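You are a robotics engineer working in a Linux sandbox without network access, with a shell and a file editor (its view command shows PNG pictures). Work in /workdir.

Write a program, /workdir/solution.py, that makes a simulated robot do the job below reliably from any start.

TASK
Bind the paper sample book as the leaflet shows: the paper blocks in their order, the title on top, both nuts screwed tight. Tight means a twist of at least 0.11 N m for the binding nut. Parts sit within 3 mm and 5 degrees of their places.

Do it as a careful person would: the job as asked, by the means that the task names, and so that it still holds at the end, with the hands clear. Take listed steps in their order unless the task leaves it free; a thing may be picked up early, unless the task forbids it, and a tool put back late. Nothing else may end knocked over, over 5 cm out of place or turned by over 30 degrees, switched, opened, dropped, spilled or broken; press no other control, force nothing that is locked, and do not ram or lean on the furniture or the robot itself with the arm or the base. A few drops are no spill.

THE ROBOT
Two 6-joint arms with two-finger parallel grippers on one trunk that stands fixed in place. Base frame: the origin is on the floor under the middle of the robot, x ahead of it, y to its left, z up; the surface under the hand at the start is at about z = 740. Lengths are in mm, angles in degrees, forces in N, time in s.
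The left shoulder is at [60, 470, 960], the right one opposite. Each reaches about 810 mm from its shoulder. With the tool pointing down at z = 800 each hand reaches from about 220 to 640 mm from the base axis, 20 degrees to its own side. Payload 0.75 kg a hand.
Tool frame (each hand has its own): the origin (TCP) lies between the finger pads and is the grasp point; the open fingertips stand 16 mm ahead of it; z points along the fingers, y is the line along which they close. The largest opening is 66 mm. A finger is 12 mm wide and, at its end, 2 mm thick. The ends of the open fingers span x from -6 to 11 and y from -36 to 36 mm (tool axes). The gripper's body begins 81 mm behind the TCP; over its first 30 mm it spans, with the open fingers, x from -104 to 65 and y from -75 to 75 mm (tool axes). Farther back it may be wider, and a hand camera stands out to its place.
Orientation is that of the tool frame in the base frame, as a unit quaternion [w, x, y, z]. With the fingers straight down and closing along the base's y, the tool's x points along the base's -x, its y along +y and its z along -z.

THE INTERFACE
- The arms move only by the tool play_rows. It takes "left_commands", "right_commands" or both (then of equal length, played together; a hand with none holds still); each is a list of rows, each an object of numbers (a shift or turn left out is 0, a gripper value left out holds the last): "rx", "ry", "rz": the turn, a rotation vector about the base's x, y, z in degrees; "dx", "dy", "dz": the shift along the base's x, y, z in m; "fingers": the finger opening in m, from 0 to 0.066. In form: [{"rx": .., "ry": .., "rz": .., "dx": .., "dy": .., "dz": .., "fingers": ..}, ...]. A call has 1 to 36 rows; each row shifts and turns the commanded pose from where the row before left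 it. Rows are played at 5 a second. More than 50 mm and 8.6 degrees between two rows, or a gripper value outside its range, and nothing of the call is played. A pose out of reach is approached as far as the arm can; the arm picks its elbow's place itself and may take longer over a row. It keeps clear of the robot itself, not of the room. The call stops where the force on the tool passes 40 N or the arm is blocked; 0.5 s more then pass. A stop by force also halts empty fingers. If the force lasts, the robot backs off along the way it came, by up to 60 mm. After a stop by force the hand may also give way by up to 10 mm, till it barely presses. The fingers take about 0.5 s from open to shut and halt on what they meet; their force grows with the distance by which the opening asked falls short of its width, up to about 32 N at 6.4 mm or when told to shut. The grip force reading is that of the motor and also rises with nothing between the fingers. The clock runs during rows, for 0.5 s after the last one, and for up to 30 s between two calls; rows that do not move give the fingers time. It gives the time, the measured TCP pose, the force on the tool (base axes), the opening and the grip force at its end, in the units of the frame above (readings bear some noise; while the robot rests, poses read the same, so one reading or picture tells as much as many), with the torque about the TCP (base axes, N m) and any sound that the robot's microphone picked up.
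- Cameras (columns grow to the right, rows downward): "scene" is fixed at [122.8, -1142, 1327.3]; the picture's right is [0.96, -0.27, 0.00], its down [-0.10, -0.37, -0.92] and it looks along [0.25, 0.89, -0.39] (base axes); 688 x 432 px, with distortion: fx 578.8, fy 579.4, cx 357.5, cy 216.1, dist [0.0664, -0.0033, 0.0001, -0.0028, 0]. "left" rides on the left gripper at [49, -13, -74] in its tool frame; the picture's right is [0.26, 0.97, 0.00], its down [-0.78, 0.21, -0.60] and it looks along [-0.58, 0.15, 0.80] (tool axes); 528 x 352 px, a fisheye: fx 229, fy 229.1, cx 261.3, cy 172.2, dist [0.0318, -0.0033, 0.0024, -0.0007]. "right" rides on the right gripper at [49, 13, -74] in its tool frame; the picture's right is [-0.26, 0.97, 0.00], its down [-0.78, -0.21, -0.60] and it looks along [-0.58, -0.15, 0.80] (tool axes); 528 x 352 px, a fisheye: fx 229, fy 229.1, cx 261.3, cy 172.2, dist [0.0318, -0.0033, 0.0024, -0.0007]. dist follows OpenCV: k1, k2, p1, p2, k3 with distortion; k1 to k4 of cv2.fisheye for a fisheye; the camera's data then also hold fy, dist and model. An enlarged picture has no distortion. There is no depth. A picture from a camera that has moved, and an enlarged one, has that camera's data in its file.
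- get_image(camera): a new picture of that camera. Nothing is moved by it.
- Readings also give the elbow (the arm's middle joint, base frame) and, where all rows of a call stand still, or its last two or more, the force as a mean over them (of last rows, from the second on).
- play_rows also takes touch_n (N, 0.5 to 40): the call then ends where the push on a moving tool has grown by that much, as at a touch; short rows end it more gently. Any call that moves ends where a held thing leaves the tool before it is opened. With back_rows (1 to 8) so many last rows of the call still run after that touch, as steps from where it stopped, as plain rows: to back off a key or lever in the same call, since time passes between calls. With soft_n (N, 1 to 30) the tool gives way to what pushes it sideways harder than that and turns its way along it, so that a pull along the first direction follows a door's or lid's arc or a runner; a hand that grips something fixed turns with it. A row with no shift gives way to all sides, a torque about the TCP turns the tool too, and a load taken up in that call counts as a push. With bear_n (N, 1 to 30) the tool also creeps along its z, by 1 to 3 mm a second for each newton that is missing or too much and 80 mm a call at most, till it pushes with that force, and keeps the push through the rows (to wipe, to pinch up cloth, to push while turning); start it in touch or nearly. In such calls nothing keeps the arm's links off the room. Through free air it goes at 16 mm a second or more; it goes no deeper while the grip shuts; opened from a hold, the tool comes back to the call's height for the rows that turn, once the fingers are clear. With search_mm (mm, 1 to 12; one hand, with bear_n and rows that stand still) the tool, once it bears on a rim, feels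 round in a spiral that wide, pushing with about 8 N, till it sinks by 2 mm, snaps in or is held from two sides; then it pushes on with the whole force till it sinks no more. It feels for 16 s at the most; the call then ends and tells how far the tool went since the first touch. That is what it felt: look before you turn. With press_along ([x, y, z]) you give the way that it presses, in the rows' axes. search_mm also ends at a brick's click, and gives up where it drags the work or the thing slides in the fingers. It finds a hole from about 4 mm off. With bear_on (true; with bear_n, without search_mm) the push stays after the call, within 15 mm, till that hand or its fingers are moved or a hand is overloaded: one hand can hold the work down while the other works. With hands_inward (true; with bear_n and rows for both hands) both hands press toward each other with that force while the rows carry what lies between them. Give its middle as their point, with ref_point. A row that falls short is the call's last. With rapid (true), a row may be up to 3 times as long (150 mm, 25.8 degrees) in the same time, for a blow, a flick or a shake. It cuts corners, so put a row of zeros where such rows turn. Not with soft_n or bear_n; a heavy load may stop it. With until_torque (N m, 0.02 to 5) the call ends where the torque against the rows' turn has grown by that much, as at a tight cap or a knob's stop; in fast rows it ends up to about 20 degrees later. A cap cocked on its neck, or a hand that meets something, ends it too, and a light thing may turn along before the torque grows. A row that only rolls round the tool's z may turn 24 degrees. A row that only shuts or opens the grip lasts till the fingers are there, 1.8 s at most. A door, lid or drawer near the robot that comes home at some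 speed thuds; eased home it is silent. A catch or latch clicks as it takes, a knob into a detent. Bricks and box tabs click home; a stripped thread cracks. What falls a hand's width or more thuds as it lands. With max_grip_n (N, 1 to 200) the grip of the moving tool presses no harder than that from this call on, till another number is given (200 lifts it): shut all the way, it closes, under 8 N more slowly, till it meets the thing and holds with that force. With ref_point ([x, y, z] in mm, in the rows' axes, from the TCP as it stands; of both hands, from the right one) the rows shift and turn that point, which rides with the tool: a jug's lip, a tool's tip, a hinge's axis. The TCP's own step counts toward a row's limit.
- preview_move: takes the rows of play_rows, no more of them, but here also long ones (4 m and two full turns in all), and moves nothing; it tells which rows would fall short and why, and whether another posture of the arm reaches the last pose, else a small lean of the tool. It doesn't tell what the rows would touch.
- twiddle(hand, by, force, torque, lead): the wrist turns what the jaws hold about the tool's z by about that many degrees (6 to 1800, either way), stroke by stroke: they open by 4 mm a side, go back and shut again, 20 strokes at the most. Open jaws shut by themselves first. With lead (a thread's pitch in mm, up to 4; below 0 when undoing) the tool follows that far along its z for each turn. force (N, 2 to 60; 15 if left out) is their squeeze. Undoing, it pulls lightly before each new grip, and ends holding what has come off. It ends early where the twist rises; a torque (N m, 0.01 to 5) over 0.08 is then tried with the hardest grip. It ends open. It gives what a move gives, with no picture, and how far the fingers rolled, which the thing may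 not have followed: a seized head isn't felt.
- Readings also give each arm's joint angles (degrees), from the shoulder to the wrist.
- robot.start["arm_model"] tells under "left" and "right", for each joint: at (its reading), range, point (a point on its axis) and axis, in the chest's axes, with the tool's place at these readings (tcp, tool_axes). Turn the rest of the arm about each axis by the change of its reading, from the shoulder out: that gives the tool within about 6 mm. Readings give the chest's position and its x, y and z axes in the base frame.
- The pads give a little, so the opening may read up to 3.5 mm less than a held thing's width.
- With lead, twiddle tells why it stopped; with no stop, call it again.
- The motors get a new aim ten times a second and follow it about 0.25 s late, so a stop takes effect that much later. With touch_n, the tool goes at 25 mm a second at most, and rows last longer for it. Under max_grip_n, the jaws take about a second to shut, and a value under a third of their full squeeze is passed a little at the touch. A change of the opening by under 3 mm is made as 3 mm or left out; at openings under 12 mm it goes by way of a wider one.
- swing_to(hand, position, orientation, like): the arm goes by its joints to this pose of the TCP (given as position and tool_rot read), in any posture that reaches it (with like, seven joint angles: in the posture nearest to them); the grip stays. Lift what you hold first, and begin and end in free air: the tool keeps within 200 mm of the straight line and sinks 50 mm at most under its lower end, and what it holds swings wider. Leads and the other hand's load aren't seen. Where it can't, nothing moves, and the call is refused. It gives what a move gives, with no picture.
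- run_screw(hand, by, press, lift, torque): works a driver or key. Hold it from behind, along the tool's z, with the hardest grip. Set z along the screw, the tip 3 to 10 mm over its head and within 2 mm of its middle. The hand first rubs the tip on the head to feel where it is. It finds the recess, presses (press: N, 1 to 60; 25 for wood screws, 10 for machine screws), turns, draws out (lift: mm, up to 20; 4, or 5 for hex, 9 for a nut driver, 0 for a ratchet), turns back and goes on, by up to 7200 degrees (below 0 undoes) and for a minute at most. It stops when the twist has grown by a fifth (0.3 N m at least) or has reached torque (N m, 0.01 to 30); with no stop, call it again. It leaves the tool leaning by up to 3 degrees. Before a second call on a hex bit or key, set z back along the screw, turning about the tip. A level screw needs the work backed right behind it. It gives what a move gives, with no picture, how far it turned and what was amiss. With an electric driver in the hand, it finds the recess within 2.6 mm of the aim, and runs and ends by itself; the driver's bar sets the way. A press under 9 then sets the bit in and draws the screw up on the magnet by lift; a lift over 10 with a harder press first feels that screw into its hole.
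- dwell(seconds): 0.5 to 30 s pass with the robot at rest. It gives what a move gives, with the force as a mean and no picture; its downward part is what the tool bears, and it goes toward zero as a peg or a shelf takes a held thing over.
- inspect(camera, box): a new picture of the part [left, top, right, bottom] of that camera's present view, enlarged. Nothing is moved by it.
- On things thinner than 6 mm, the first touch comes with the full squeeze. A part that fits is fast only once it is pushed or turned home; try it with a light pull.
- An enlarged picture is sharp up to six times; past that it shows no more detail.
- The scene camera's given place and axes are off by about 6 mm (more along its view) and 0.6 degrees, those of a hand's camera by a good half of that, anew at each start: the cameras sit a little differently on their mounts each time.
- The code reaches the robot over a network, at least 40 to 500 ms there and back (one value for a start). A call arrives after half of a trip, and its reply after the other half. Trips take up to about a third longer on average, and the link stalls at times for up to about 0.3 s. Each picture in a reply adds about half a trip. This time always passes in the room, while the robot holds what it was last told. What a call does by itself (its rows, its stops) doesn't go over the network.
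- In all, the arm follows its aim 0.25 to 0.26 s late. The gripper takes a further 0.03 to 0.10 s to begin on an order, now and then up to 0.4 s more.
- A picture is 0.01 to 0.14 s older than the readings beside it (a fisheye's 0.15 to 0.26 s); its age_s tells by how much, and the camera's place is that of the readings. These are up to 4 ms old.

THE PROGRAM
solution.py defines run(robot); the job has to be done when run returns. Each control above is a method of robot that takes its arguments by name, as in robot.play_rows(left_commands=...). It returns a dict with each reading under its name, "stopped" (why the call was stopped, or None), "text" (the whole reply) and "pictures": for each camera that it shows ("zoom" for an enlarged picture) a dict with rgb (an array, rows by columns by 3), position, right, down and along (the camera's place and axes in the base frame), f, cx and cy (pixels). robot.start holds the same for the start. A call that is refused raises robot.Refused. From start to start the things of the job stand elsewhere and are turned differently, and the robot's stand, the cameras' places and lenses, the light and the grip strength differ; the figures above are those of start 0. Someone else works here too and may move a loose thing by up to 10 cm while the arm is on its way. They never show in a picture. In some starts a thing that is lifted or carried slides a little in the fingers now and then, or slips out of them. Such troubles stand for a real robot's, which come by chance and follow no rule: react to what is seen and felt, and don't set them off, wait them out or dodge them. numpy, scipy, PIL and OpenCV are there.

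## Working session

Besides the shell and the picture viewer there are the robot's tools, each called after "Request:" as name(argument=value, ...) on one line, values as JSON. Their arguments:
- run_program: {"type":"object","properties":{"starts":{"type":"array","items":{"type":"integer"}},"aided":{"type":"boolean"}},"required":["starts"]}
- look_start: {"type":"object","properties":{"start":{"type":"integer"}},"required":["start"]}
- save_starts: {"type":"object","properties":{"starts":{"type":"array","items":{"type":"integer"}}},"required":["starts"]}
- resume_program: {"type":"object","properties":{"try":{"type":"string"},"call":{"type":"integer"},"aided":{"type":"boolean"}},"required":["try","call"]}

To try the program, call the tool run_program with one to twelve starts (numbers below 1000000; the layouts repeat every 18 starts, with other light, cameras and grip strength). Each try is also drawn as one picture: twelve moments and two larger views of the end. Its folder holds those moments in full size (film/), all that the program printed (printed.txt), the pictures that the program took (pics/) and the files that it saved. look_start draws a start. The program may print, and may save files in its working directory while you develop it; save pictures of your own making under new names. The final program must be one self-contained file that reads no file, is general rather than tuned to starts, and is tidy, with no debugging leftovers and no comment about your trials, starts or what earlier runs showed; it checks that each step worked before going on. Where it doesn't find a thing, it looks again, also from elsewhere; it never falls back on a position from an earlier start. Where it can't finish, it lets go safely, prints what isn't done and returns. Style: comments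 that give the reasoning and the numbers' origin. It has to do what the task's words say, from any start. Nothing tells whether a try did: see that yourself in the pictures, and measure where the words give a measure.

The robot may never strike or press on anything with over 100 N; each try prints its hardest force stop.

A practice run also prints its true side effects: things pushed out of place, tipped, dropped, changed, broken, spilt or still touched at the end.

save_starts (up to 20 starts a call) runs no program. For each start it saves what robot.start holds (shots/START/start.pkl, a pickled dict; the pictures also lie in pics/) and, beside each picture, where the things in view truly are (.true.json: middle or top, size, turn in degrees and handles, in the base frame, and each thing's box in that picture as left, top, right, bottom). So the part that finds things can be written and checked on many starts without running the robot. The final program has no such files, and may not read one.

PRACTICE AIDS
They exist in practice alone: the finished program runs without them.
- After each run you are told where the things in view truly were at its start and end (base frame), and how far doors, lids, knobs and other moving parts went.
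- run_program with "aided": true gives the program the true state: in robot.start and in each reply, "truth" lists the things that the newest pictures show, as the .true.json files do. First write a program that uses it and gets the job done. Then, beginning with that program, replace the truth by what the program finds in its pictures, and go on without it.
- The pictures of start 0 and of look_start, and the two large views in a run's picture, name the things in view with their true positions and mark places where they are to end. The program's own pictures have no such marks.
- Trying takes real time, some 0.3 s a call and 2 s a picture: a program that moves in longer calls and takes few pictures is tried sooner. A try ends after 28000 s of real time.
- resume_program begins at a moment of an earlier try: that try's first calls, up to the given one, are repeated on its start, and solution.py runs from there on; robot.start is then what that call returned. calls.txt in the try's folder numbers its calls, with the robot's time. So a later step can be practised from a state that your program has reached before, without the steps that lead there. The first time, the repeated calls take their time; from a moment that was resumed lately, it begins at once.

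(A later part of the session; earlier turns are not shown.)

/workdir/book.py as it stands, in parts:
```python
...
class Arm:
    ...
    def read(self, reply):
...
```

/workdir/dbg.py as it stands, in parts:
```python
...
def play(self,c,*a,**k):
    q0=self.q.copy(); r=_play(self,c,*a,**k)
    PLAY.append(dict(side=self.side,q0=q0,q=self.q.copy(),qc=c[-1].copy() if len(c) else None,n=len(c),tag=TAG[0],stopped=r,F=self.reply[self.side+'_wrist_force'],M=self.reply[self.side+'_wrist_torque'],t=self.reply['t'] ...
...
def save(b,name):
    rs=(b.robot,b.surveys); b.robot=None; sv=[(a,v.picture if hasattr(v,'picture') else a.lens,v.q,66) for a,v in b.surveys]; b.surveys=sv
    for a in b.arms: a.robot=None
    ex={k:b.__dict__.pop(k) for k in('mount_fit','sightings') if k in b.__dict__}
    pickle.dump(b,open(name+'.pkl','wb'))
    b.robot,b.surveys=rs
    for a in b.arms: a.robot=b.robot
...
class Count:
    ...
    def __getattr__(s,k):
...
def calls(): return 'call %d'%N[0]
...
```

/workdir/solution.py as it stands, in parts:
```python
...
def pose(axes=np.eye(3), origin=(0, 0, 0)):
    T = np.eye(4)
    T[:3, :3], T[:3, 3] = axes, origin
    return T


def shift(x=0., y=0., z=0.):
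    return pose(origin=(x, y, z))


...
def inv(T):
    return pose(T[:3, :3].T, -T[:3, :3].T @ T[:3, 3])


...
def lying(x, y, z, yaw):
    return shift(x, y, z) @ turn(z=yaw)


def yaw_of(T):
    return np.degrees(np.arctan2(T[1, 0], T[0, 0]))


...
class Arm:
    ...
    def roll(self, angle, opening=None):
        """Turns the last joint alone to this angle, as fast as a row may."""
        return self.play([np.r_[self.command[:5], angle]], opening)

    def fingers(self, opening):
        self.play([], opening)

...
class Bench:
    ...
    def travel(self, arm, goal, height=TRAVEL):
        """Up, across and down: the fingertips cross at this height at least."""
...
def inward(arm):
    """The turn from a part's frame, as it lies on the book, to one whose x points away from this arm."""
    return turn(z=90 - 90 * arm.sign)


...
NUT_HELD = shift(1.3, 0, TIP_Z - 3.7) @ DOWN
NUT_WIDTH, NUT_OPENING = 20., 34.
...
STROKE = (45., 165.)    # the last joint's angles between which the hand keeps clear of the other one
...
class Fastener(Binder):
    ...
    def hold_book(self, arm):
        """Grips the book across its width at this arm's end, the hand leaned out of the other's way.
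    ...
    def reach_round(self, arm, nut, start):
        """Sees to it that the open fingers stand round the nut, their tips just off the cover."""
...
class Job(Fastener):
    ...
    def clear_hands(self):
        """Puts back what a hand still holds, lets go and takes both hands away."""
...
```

View /workdir/runs/055_start84/film.png

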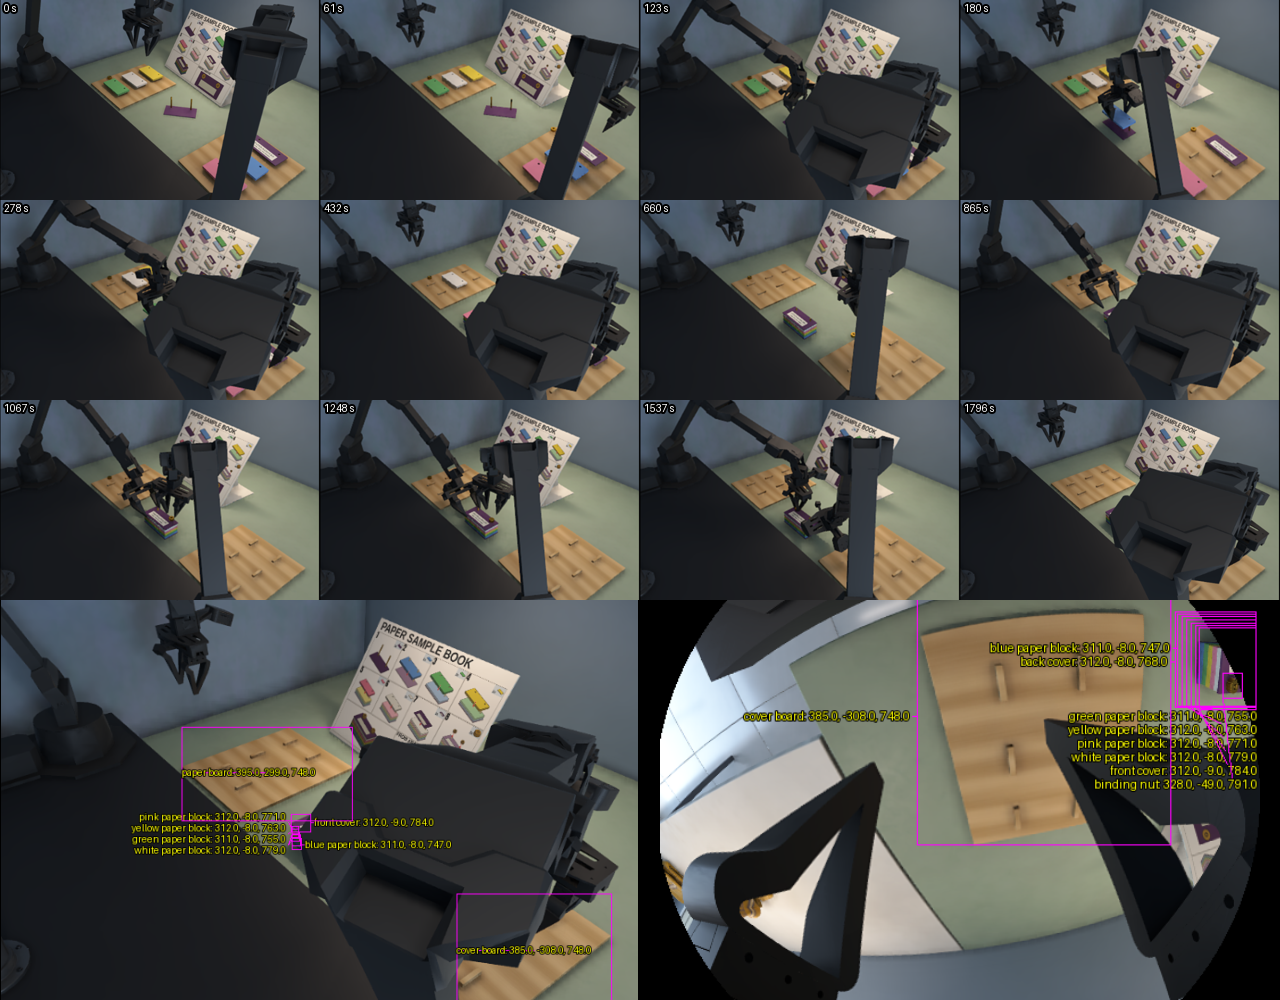

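```bash
cd /workdir; ls runs/055_start84 runs/055_start84/film; ls runs/055_start84/pics | wc -l; ls runs/055_start84/pics | tail -5; sed -n '600,612p' runs/055_start84/calls.txt | cut -c1-300
```

```text
runs/055_start84:
calls.txt
film
film.png
pics
printed.txt
solution.py

runs/055_start84/film:
00_0s.png
01_61s.png
02_123s.png
03_180s.png
04_278s.png
05_432s.png
06_660s.png
07_865s.png
08_1067s.png
09_1248s.png
10_1537s.png
11_1796s.png
262
947_zoom.png
958_zoom.json
958_zoom.png
984_zoom.json
984_zoom.png
600 941.7 s play_rows
601 942.9 s play_rows
602 944.4 s play_rows
603 946.4 s play_rows
604 952.9 s play_rows
605 954.3 s play_rows
606 956.0 s play_rows
607 957.6 s play_rows
608 958.9 s play_rows
609 960.6 s play_rows
610 961.8 s play_rows
611 963.9 s play_rows
612 970.5 s play_rows
```

```bash
cd /workdir && cat > d71.py <<'E'
import re,glob,sys
for run in sorted(sum((glob.glob('runs/%s_*'%r) for r in sys.argv[1:]),[])):
    try: t=open(run+'/out.txt').read()
    except: continue
    for part in t.split('== screwing')[1:]:
        part=part.split('\n== ')[0]
        g=re.findall(r'((?: -?\d\.\d{3}/\d)+) g(\d+),',part)
        last=[float(re.findall(r'(-?\d\.\d{3})/',a)[-1]) for a,_ in g]
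        if g: print(run[5:],'grip',g[-1][1],'n',len(g),'proofs',re.findall(r'proofs (\d+)',part),' '.join('%.3f'%v for v in last[-10:]))
E
python d71.py 050 054
```

```text
050_start51 grip 30 n 7 proofs ['8'] 0.096 0.020 0.032 0.180 0.126 0.138 0.146
050_start51 grip 30 n 6 proofs ['9'] 0.036 0.012 0.086 0.172 0.182 0.180
050_start52 grip 26 n 3 proofs ['9'] 0.158 0.168 0.186
050_start52 grip 26 n 4 proofs ['9'] 0.080 0.178 0.178 0.188
050_start53 grip 30 n 4 proofs ['9'] 0.084 0.156 0.196 0.204
050_start53 grip 29 n 3 proofs ['9'] 0.190 0.204 0.208
050_start54 grip 22 n 8 proofs ['7'] 0.098 0.126 0.116 0.122 0.136 0.110 0.118 0.138
050_start54 grip 22 n 10 proofs ['7'] 0.024 0.040 0.120 0.000 0.132 0.118 0.132 0.040 0.112 0.110
050_start55 grip 33 n 4 proofs ['7'] 0.082 0.118 0.154 0.210
050_start57 grip 33 n 4 proofs ['9'] 0.018 0.158 0.194 0.202
050_start57 grip 33 n 5 proofs ['8'] 0.056 0.112 0.124 0.170 0.180
050_start58 grip 33 n 4 proofs ['9'] 0.094 0.200 0.212 0.212
050_start58 grip 33 n 5 proofs ['9'] 0.034 0.012 0.152 0.154 0.150
050_start59 grip 30 n 7 proofs ['9'] 0.092 0.042 0.078 0.084 0.168 0.180 0.182
050_start59 grip 30 n 4 proofs ['9'] 0.092 0.194 0.174 0.190
050_start60 grip 32 n 2 proofs ['7'] 0.186 0.154
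050_start60 grip 32 n 6 proofs ['7'] 0.048 0.064 0.106 0.110 0.174 0.186
050_start61 grip 21 n 6 proofs ['8'] 0.088 0.146 0.136 0.136 0.010 0.144
050_start61 grip 21 n 8 proofs ['7'] 0.018 0.018 0.078 0.128 0.128 0.120 0.138 0.142
050_start62 grip 33 n 3 proofs ['9'] 0.150 0.228 0.232
050_start62 grip 33 n 3 proofs ['7'] 0.114 0.188 0.192
054_start63 grip 29 n 5 proofs ['9'] 0.082 0.094 0.182 0.178 0.182
054_start63 grip 29 n 2 proofs ['9'] 0.204 0.178
054_start64 grip 33 n 4 proofs ['7'] 0.092 0.138 0.182 0.176
054_start64 grip 34 n 5 proofs ['9'] 0.014 0.092 0.182 0.176 0.194
054_start65 grip 32 n 7 proofs ['7'] 0.020 0.056 0.044 0.056 0.066 0.204 0.186
054_start65 grip 33 n 8 proofs ['9'] 0.028 0.038 0.070 0.020 0.042 0.252 0.208 0.248
054_start66 grip 27 n 4 proofs ['9'] 0.086 0.182 0.160 0.180
054_start66 grip 27 n 3 proofs ['7'] 0.128 0.150 0.144
054_start67 grip 33 n 12 proofs ['9'] 0.066 0.056 0.046 0.066 0.104 0.116 0.132 0.140 0.128 0.146
054_start67 grip 33 n 4 proofs ['7'] 0.088 0.150 0.154 0.138
054_start68 grip 33 n 6 proofs ['7'] 0.042 0.048 0.036 0.078 0.232 0.180
054_start68 grip 33 n 4 proofs ['9'] 0.074 0.188 0.190 0.190
054_start69 grip 26 n 11 proofs ['7'] 0.054 0.032 0.090 0.124 0.118 0.130 0.116 0.138 0.124 0.138
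054_start69 grip 25 n 6 proofs ['7'] 0.080 0.060 0.072 0.128 0.184 0.142
054_start70 grip 33 n 5 proofs ['9'] 0.008 0.096 0.150 0.192 0.184
054_start70 grip 33 n 5 proofs ['9'] 0.086 0.070 0.152 0.166 0.188
054_start72 grip 26 n 3 proofs ['9'] 0.144 0.210 0.196
054_start72 grip 26 n 4 proofs ['9'] 0.088 0.176 0.200 0.196
054_start73 grip 25 n 5 proofs ['9'] 0.082 0.138 0.142 0.130 0.140
054_start73 grip 25 n 8 proofs ['7'] 0.124 0.050 0.120 0.128 0.110 0.126 0.110 0.118
054_start74 grip 33 n 5 proofs ['8'] 0.106 0.134 0.138 0.150 0.166
054_start74 grip 33 n 5 proofs ['9'] 0.016 0.062 0.172 0.160 0.156
```

```bash
cd /workdir && cat > drv_twist.py <<'E'
import sys,traceback,io,time; sys.path.insert(0,'/workdir')
from dbg import *
class Extra(Count):
    extra={}
    def play_rows(s,**kw): return Count.__getattr__(s,'play_rows')(**kw,**s.extra)
def run(robot):
  out=sys.stdout; sys.stdout=open('out.txt','w',buffering=1); robot=Extra(robot); end='OK'
  b=Job(robot)
  try:
    steps=b.steps()
    for k,(name,step) in enumerate(steps[:8]):
        print('==',name,calls()); step()
    nut=steps[7][1].args[0]; arm=nut.arm; start,stop=STROKE[::-arm.sign]; way=np.sign(stop-start)
    save(b,'s7')
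    print('== EXPERIMENT',calls())
    yaw=yaw_of(b.book.pose@inward(arm)); b.hold_book(arm.other)
    b.travel(arm,lying(*nut.pose[:3,3],yaw)@shift(z=28)@inv(NUT_HELD)); arm.roll(start,NUT_OPENING)
    tw=lambda: arm.reply[arm.side+'_wrist_torque'][2]
    def sweep(limit,step,n):
        robot.extra={'until_torque':limit}; a=arm.command[5]; q0=arm.q[5]
        s=arm.play([np.r_[arm.command[:5],a+way*step*(i+1)] for i in range(n)]); robot.extra={}
        print('X limit %.2f step %g: %s after %.1f deg, reading %.2f grip %.0f'%(limit,step,'STOP' if s else 'through',abs(arm.q[5]-q0),tw(),arm.reply[arm.side+'_gripper_force']))
        return s
    b.reach_round(arm,nut,start)
    for w in (way,-way):
        r=[]
        for i in range(14): arm.roll(arm.command[5]+3*w); r.append(tw())
        print('X free roll',w*way,'mean %.3f sd %.3f'%(np.mean(r[1:]),np.std(r[1:])))
    arm.roll(start)
    for limit in (.05,.03,.02):
        s=sweep(limit,3,10); print('X (open)')
        if s: b.reach_round(arm,nut,start)
        arm.roll(start)
    for step,n in ((3,10),(15,2)):
      misses=0
      for limit in (.11,.12,.13,.14,.15,.17,.19,.22):
        b.reach_round(arm,nut,start); arm.roll(start); arm.fingers(0)
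        s=sweep(limit,step,n)
        arm.fingers(NUT_OPENING)
        if not s: arm.roll(start); misses+=1
        if misses==2: break
  except Exception as e: traceback.print_exc(file=sys.stdout); end='FAIL %r'%(e,)
  b.clear_hands(); print('END',end,calls()); sys.stdout=out; print(end)
E
cp drv_twist.py solution.py
```

```text
(no output)
```

Request:
run_program(starts=[54,61,73], aided=false)

```text
start 54: the program ran to its end; ended at 1118 s after 839 calls; force stops 0; side effects: none; picture: runs/056_start54/film.png
truly, at the start (base frame, mm): back cover middle [468.0, 54.0, 768.0], turned -54.0 degrees; blue paper block middle [399.0, -279.0, 760.0], turned -91.0 degrees; green paper block middle [313.0, 316.0, 760.0], turned -91.0 degrees; yellow paper block middle [503.0, 313.0, 760.0], turned -94.0 degrees; pink paper block middle [304.0, -280.0, 760.0], turned -91.0 degrees; white paper block middle [408.0, 315.0, 760.0], turned -91.0 degrees; front cover middle [494.0, -278.0, 757.0], turned -93.0 degrees; binding nut middle [466.0, 183.0, 753.0], turned 15.0 degrees; binding nut middle [505.0, -172.0, 753.0], turned 172.0 degrees; cover board middle [389.0, -269.0, 748.0], turned -90.0 degrees; paper board middle [398.0, 305.0, 748.0], turned -91.0 degrees; sample book leaflet middle [705.0, 33.0, 873.0], turned -79.0 degrees
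truly, at the end (base frame, mm): back cover middle [300.0, 8.0, 768.0], turned -91.0 degrees; blue paper block middle [300.0, 7.0, 747.0], turned -91.0 degrees; green paper block middle [300.0, 7.0, 755.0], turned -90.0 degrees; yellow paper block middle [300.0, 7.0, 763.0], turned -90.0 degrees; pink paper block middle [300.0, 8.0, 771.0], turned -90.0 degrees; white paper block middle [300.0, 8.0, 779.0], turned -90.0 degrees; front cover middle [300.0, 8.0, 784.0], turned -90.0 degrees; binding nut middle [319.0, 47.0, 791.0], turned -96.0 degrees; paper board middle [398.0, 305.0, 748.0], turned -91.0 degrees; cover board middle [389.0, -269.0, 748.0], turned -90.0 degrees
OK

start 61: the program ran to its end; ended at 1089 s after 816 calls; force stops 0; side effects: none; picture: runs/056_start61/film.png
truly, at the start (base frame, mm): back cover middle [472.0, 18.0, 768.0], turned -60.0 degrees; blue paper block middle [442.0, -268.0, 760.0], turned -89.0 degrees; green paper block middle [347.0, 361.0, 760.0], turned -91.0 degrees; yellow paper block middle [537.0, 361.0, 760.0], turned -93.0 degrees; pink paper block middle [347.0, -270.0, 760.0], turned -90.0 degrees; white paper block middle [442.0, 361.0, 760.0], turned -90.0 degrees; front cover middle [537.0, -266.0, 757.0], turned -92.0 degrees; binding nut middle [416.0, 233.0, 753.0], turned 147.0 degrees; binding nut middle [419.0, -367.0, 753.0], turned -123.0 degrees; cover board middle [432.0, -258.0, 748.0], turned -89.0 degrees; paper board middle [432.0, 351.0, 748.0], turned -90.0 degrees; sample book leaflet middle [755.0, 27.0, 873.0], turned -102.0 degrees
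truly, at the end (base frame, mm): back cover middle [326.0, -2.0, 768.0], turned -92.0 degrees; blue paper block middle [325.0, -2.0, 747.0], turned -92.0 degrees; green paper block middle [326.0, -3.0, 755.0], turned -92.0 degrees; yellow paper block middle [326.0, -3.0, 763.0], turned -92.0 degrees; pink paper block middle [326.0, -3.0, 771.0], turned -92.0 degrees; white paper block middle [326.0, -3.0, 779.0], turned -92.0 degrees; front cover middle [326.0, -2.0, 784.0], turned -92.0 degrees; binding nut middle [345.0, 37.0, 791.0], turned 36.0 degrees; binding nut middle [419.0, -367.0, 753.0], turned -123.0 degrees; paper board middle [432.0, 351.0, 748.0], turned -90.0 degrees; cover board middle [432.0, -258.0, 748.0], turned -89.0 degrees
OK

start 73: the program ran to its end; ended at 1300 s after 893 calls; force stops 0; side effects: none; picture: runs/056_start73/film.png
truly, at the start (base frame, mm): back cover middle [487.0, 40.0, 768.0], turned -125.0 degrees; blue paper block middle [482.0, -239.0, 760.0], turned -90.0 degrees; green paper block middle [401.0, 361.0, 760.0], turned -92.0 degrees; yellow paper block middle [591.0, 355.0, 760.0], turned -95.0 degrees; pink paper block middle [387.0, -240.0, 760.0], turned -90.0 degrees; white paper block middle [496.0, 358.0, 760.0], turned -92.0 degrees; front cover middle [577.0, -238.0, 757.0], turned -92.0 degrees; binding nut middle [463.0, 214.0, 750.0], turned 179.0 degrees; binding nut middle [594.0, -119.0, 753.0], turned 71.0 degrees; cover board middle [472.0, -229.0, 748.0], turned -89.0 degrees; paper board middle [485.0, 348.0, 748.0], turned -92.0 degrees
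truly, at the end (base frame, mm): back cover middle [371.0, 2.0, 768.0], turned -89.0 degrees; blue paper block middle [370.0, 2.0, 747.0], turned -89.0 degrees; green paper block middle [371.0, 1.0, 755.0], turned -89.0 degrees; yellow paper block middle [371.0, 2.0, 763.0], turned -89.0 degrees; pink paper block middle [371.0, 2.0, 771.0], turned -89.0 degrees; white paper block middle [371.0, 2.0, 779.0], turned -89.0 degrees; front cover middle [371.0, 2.0, 784.0], turned -89.0 degrees; binding nut middle [388.0, 42.0, 791.0], turned -151.0 degrees; binding nut middle [594.0, -119.0, 753.0], turned 71.0 degrees; paper board middle [485.0, 348.0, 748.0], turned -92.0 degrees; cover board middle [472.0, -229.0, 748.0], turned -89.0 degrees
OK
```

```bash
cd /workdir && cp final_v1.py solution.py; for s in 54 61 73; do echo "--- $s"; grep -B3 "proofs" runs/056_start$s/out.txt | grep -o "0\.[0-9]*/[0-9].*" | tail -3; grep "^X\|stopped" runs/056_start$s/out.txt | cut -c1-220; done
```

```text
--- 54
0.104/5 0.116/5 g22,  round [322.84  40.9   -1.68] miss [-0.29 -0.31 -1.03]
0.094/5 0.104/5 0.084/5 0.094/5 g22,  round [321.79  41.25  -1.74] miss [-1.45 -0.1  -1.26]
0.152/5 g22,
X free roll 1.0 mean -0.012 sd 0.018
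X free roll -1.0 mean 0.010 sd 0.021
X limit 0.05 step 3: through after 29.7 deg, reading 0.01 grip 0
X (open)
X limit 0.03 step 3: through after 29.6 deg, reading 0.00 grip 0
X (open)
X limit 0.02 step 3: through after 29.3 deg, reading 0.02 grip 0
X (open)
   [stopped 729 play_rows: stopped in row 3 (left hand): the torque grew by the amount asked; the commanded pose is now the measured one]
X limit 0.11 step 3: STOP after 4.7 deg, reading -0.02 grip 22
   [stopped 748 play_rows: stopped in row 7 (left hand): the torque grew by the amount asked; the commanded pose is now the measured one]
X limit 0.12 step 3: STOP after 13.9 deg, reading -0.05 grip 22
X limit 0.13 step 3: through after 29.1 deg, reading 0.08 grip 22
   [stopped 772 play_rows: stopped in row 4 (left hand): the torque grew by the amount asked; the commanded pose is now the measured one]
X limit 0.14 step 3: STOP after 8.6 deg, reading -0.05 grip 22
X limit 0.15 step 3: through after 29.7 deg, reading 0.08 grip 22
X limit 0.11 step 15: through after 29.4 deg, reading 0.09 grip 22
   [stopped 810 play_rows: stopped in row 3 (left hand): the torque grew by the amount asked; the commanded pose is now the measured one]
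X limit 0.12 step 15: STOP after 6.9 deg, reading -0.11 grip 22
X limit 0.13 step 15: through after 29.3 deg, reading 0.12 grip 22
--- 61
0.154/5 g21,  round [342.74  36.89  -0.72] miss [ 2.63 -0.19 -0.58]
0.152/5 g20,
X free roll 1.0 mean 0.012 sd 0.016
X free roll -1.0 mean -0.018 sd 0.023
X limit 0.05 step 3: through after 29.4 deg, reading 0.01 grip 0
X (open)
X limit 0.03 step 3: through after 29.0 deg, reading 0.01 grip 0
X (open)
X limit 0.02 step 3: through after 29.6 deg, reading -0.04 grip 0
X (open)
   [stopped 653 play_rows: stopped in row 3 (left hand): the torque grew by the amount asked; the commanded pose is now the measured one]
X limit 0.11 step 3: STOP after 3.6 deg, reading -0.09 grip 21
   [stopped 671 play_rows: stopped in row 4 (left hand): the torque grew by the amount asked; the commanded pose is now the measured one]
X limit 0.12 step 3: STOP after 8.9 deg, reading -0.08 grip 21
   [stopped 691 play_rows: stopped in row 3 (left hand): the torque grew by the amount asked; the commanded pose is now the measured one]
X limit 0.13 step 3: STOP after 5.9 deg, reading -0.05 grip 21
X limit 0.14 step 3: through after 29.1 deg, reading 0.14 grip 21
   [stopped 717 play_rows: stopped in row 4 (left hand): the torque grew by the amount asked; the commanded pose is now the measured one]
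X limit 0.15 step 3: STOP after 7.5 deg, reading -0.04 grip 21
X limit 0.17 step 3: through after 28.8 deg, reading 0.14 grip 21
   [stopped 740 play_rows: stopped in row 2 (left hand): the torque grew by the amount asked; the commanded pose is now the measured one]
X limit 0.11 step 15: STOP after 4.8 deg, reading -0.07 grip 21
   [stopped 759 play_rows: stopped in row 3 (left hand): the torque grew by the amount asked; the commanded pose is now the measured one]
X limit 0.12 step 15: STOP after 21.4 deg, reading -0.11 grip 21
   [stopped 781 play_rows: stopped in row 3 (left hand): the torque grew by the amount asked; the commanded pose is now the measured one]
X limit 0.13 step 15: STOP after 12.3 deg, reading -0.08 grip 20
X limit 0.14 step 15: through after 28.9 deg, reading 0.10 grip 21
X limit 0.15 step 15: through after 28.9 deg, reading 0.14 grip 22
--- 73
0.144/5 g25,  round [391.67  42.    -0.03] miss [ 0.5   0.83 -0.9 ]
0.130/5 g25,  round [391.5   42.34  -0.27] miss [ 0.47  1.05 -0.77]
0.176/5 g25,
X free roll 1.0 mean 0.009 sd 0.021
X free roll -1.0 mean -0.009 sd 0.016
X limit 0.05 step 3: through after 29.7 deg, reading 0.04 grip 0
X (open)
X limit 0.03 step 3: through after 29.5 deg, reading 0.05 grip 0
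X (open)
X limit 0.02 step 3: through after 29.6 deg, reading 0.02 grip 0
X (open)
   [stopped 681 play_rows: stopped in row 4 (left hand): the torque grew by the amount asked; the commanded pose is now the measured one]
X limit 0.11 step 3: STOP after 7.9 deg, reading -0.07 grip 25
   [stopped 696 play_rows: stopped in row 9 (left hand): the torque grew by the amount asked; the commanded pose is now the measured one]
X limit 0.12 step 3: STOP after 21.7 deg, reading -0.10 grip 25
   [stopped 713 play_rows: stopped in row 9 (left hand): the torque grew by the amount asked; the commanded pose is now the measured one]
X limit 0.13 step 3: STOP after 24.7 deg, reading -0.03 grip 25
   [stopped 731 play_rows: stopped in row 9 (left hand): the torque grew by the amount asked; the commanded pose is now the measured one]
X limit 0.14 step 3: STOP after 22.6 deg, reading -0.09 grip 25
   [stopped 748 play_rows: stopped in row 10 (left hand): the torque grew by the amount asked; the commanded pose is now the measured one]
X limit 0.15 step 3: STOP after 24.1 deg, reading -0.09 grip 24
X limit 0.17 step 3: through after 28.7 deg, reading 0.11 grip 25
X limit 0.19 step 3: through after 28.7 deg, reading 0.15 grip 25
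   [stopped 789 play_rows: stopped in row 3 (left hand): the torque grew by the amount asked; the commanded pose is now the measured one]
X limit 0.11 step 15: STOP after 26.1 deg, reading -0.06 grip 25
   [stopped 806 play_rows: stopped in row 3 (left hand): the torque grew by the amount asked; the commanded pose is now the measured one]
X limit 0.12 step 15: STOP after 26.7 deg, reading -0.03 grip 25
   [stopped 825 play_rows: stopped in row 3 (left hand): the torque grew by the amount asked; the commanded pose is now the measured one]
X limit 0.13 step 15: STOP after 28.0 deg, reading -0.04 grip 25
   [stopped 844 play_rows: stopped in row 3 (left hand): the torque grew by the amount asked; the commanded pose is now the measured one]
X limit 0.14 step 15: STOP after 27.0 deg, reading -0.10 grip 25
X limit 0.15 step 15: through after 28.8 deg, reading 0.18 grip 25
X limit 0.17 step 15: through after 28.7 deg, reading 0.17 grip 26
```

```bash
cd /workdir
awk 'length>120 {print FILENAME": "FNR": "length": "$0}' final_solution.py
```

```text
final_solution.py: 236: 124:         scale = view.focal[0] / np.linalg.norm(carry(guess, outline(carry(inv(guess), view.eye))[:, :3].mean(0)) - view.eye)
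final_solution.py: 276: 121:         around = np.array([a * along + b * across for a, b in product((-1, 0, 1), repeat=2)]) * max(.8, .18 * self.scale)
final_solution.py: 277: 125:         one, other = (np.log(self.view.sample(self.view.rgb, pixels + side + around).mean(0) + 12) for side in (-step, step))
final_solution.py: 278: 123:         return (np.minimum(np.linalg.norm(one - other, axis=1) / .35, 1) * self.visible).sum() / max(1, self.visible.sum())
final_solution.py: 480: 128:             size = max(np.linalg.norm(step[:3]) / 40, np.linalg.norm(step[3:]) / 7) if change[:5].any() else abs(change[5]) / 23
final_solution.py: 622: 122:         return np.array([(x * self.half[0], y * self.half[1], z) for x, y, z in product((-1, 1), (-1, 1), (0, self.top))])
final_solution.py: 682: 136:         poses = [shift(*view.eye) @ DOWN @ pose(cv2.Rodrigues(r)[0], t.ravel()) @ shift(z=-self.top / 2) for r, t in zip(turns, places)]
final_solution.py: 689: 122:             fit = max((Fit(view, guess @ turn(z=flip), self.outline, (8, 8, 8, level, level, 5), 5) for flip in (0, 180)),
final_solution.py: 799: 124:         if best.share + best.clarity < 1.68 or best.visible.mean() < .6:     # true matches give over 1.75, false under 1.55
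final_solution.py: 938: 121:                 leads += [p for p in places if p[0] > 150 and np.linalg.norm(p - self.nearest_arm(p).shoulder[:2]) < 780]
final_solution.py: 970: 126:         visits = [(parts[0], 190, 180), (parts[2], 190, 180), (parts[2], 245, -90), (parts[0], 245, -90), (parts[1], 245, 90)]
final_solution.py: 1058: 123:         places = [p for p in cells[room] if p[0] >= NEAREST_SITE and cv2.pointPolygonTest(hull, p[:2].tolist(), False) > 0]
final_solution.py: 1080: 122:             way = [lying(*start[:2, 3] + t * (site - start)[:2, 3], start[2, 3] + lift, yaw_of(start) + t * share * swing)
final_solution.py: 1139: 131:         posts = carry(inv(T) @ self.book.pose, [(*hole, z) for hole, z in product(HOLES, np.linspace(self.book.top, POST_TOP, 8))])
final_solution.py: 1166: 130:             if (abs(along) < part.half[0] - 8 and arm.stretch(T) < REACH - 8 and self.clears(T) and arm.can_reach(T, above(T, 45))
final_solution.py: 1184: 131:         tips = carry(inv(part.pose) @ arm.tool(), [[(x, y, TIP_Z) for x in (PAD_X - 5, PAD_X + 5)] for y in (-OPEN / 2, OPEN / 2)])
final_solution.py: 1243: 125:                     and arm.stretch(self.book.pose @ shift(*p) @ inv(arm.held)) < REACH + 15), key=rating, default=places[0])
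final_solution.py: 1250: 121:             self.go(arm, self.leaned(arm, book.pose @ shift(*tried[-1]) @ inv(arm.held), most=10), TABLE + POST_TOP + 12)
final_solution.py: 1251: 126:             view = arm.look(np.vstack([carry(arm.tool() @ arm.held, part.corners() * 1.1), carry(book.pose, book.corners())]),
final_solution.py: 1381: 123:             places = sorted((part.pose[:2, 3] for part in self.layers), key=lambda p: np.linalg.norm(p - arm.shoulder[:2]))
final_solution.py: 1433: 122:         return sorted((grip for askew, grip in grips if askew < least + 3), key=lambda grip: abs(arm.joints_for(grip)[5]))
```

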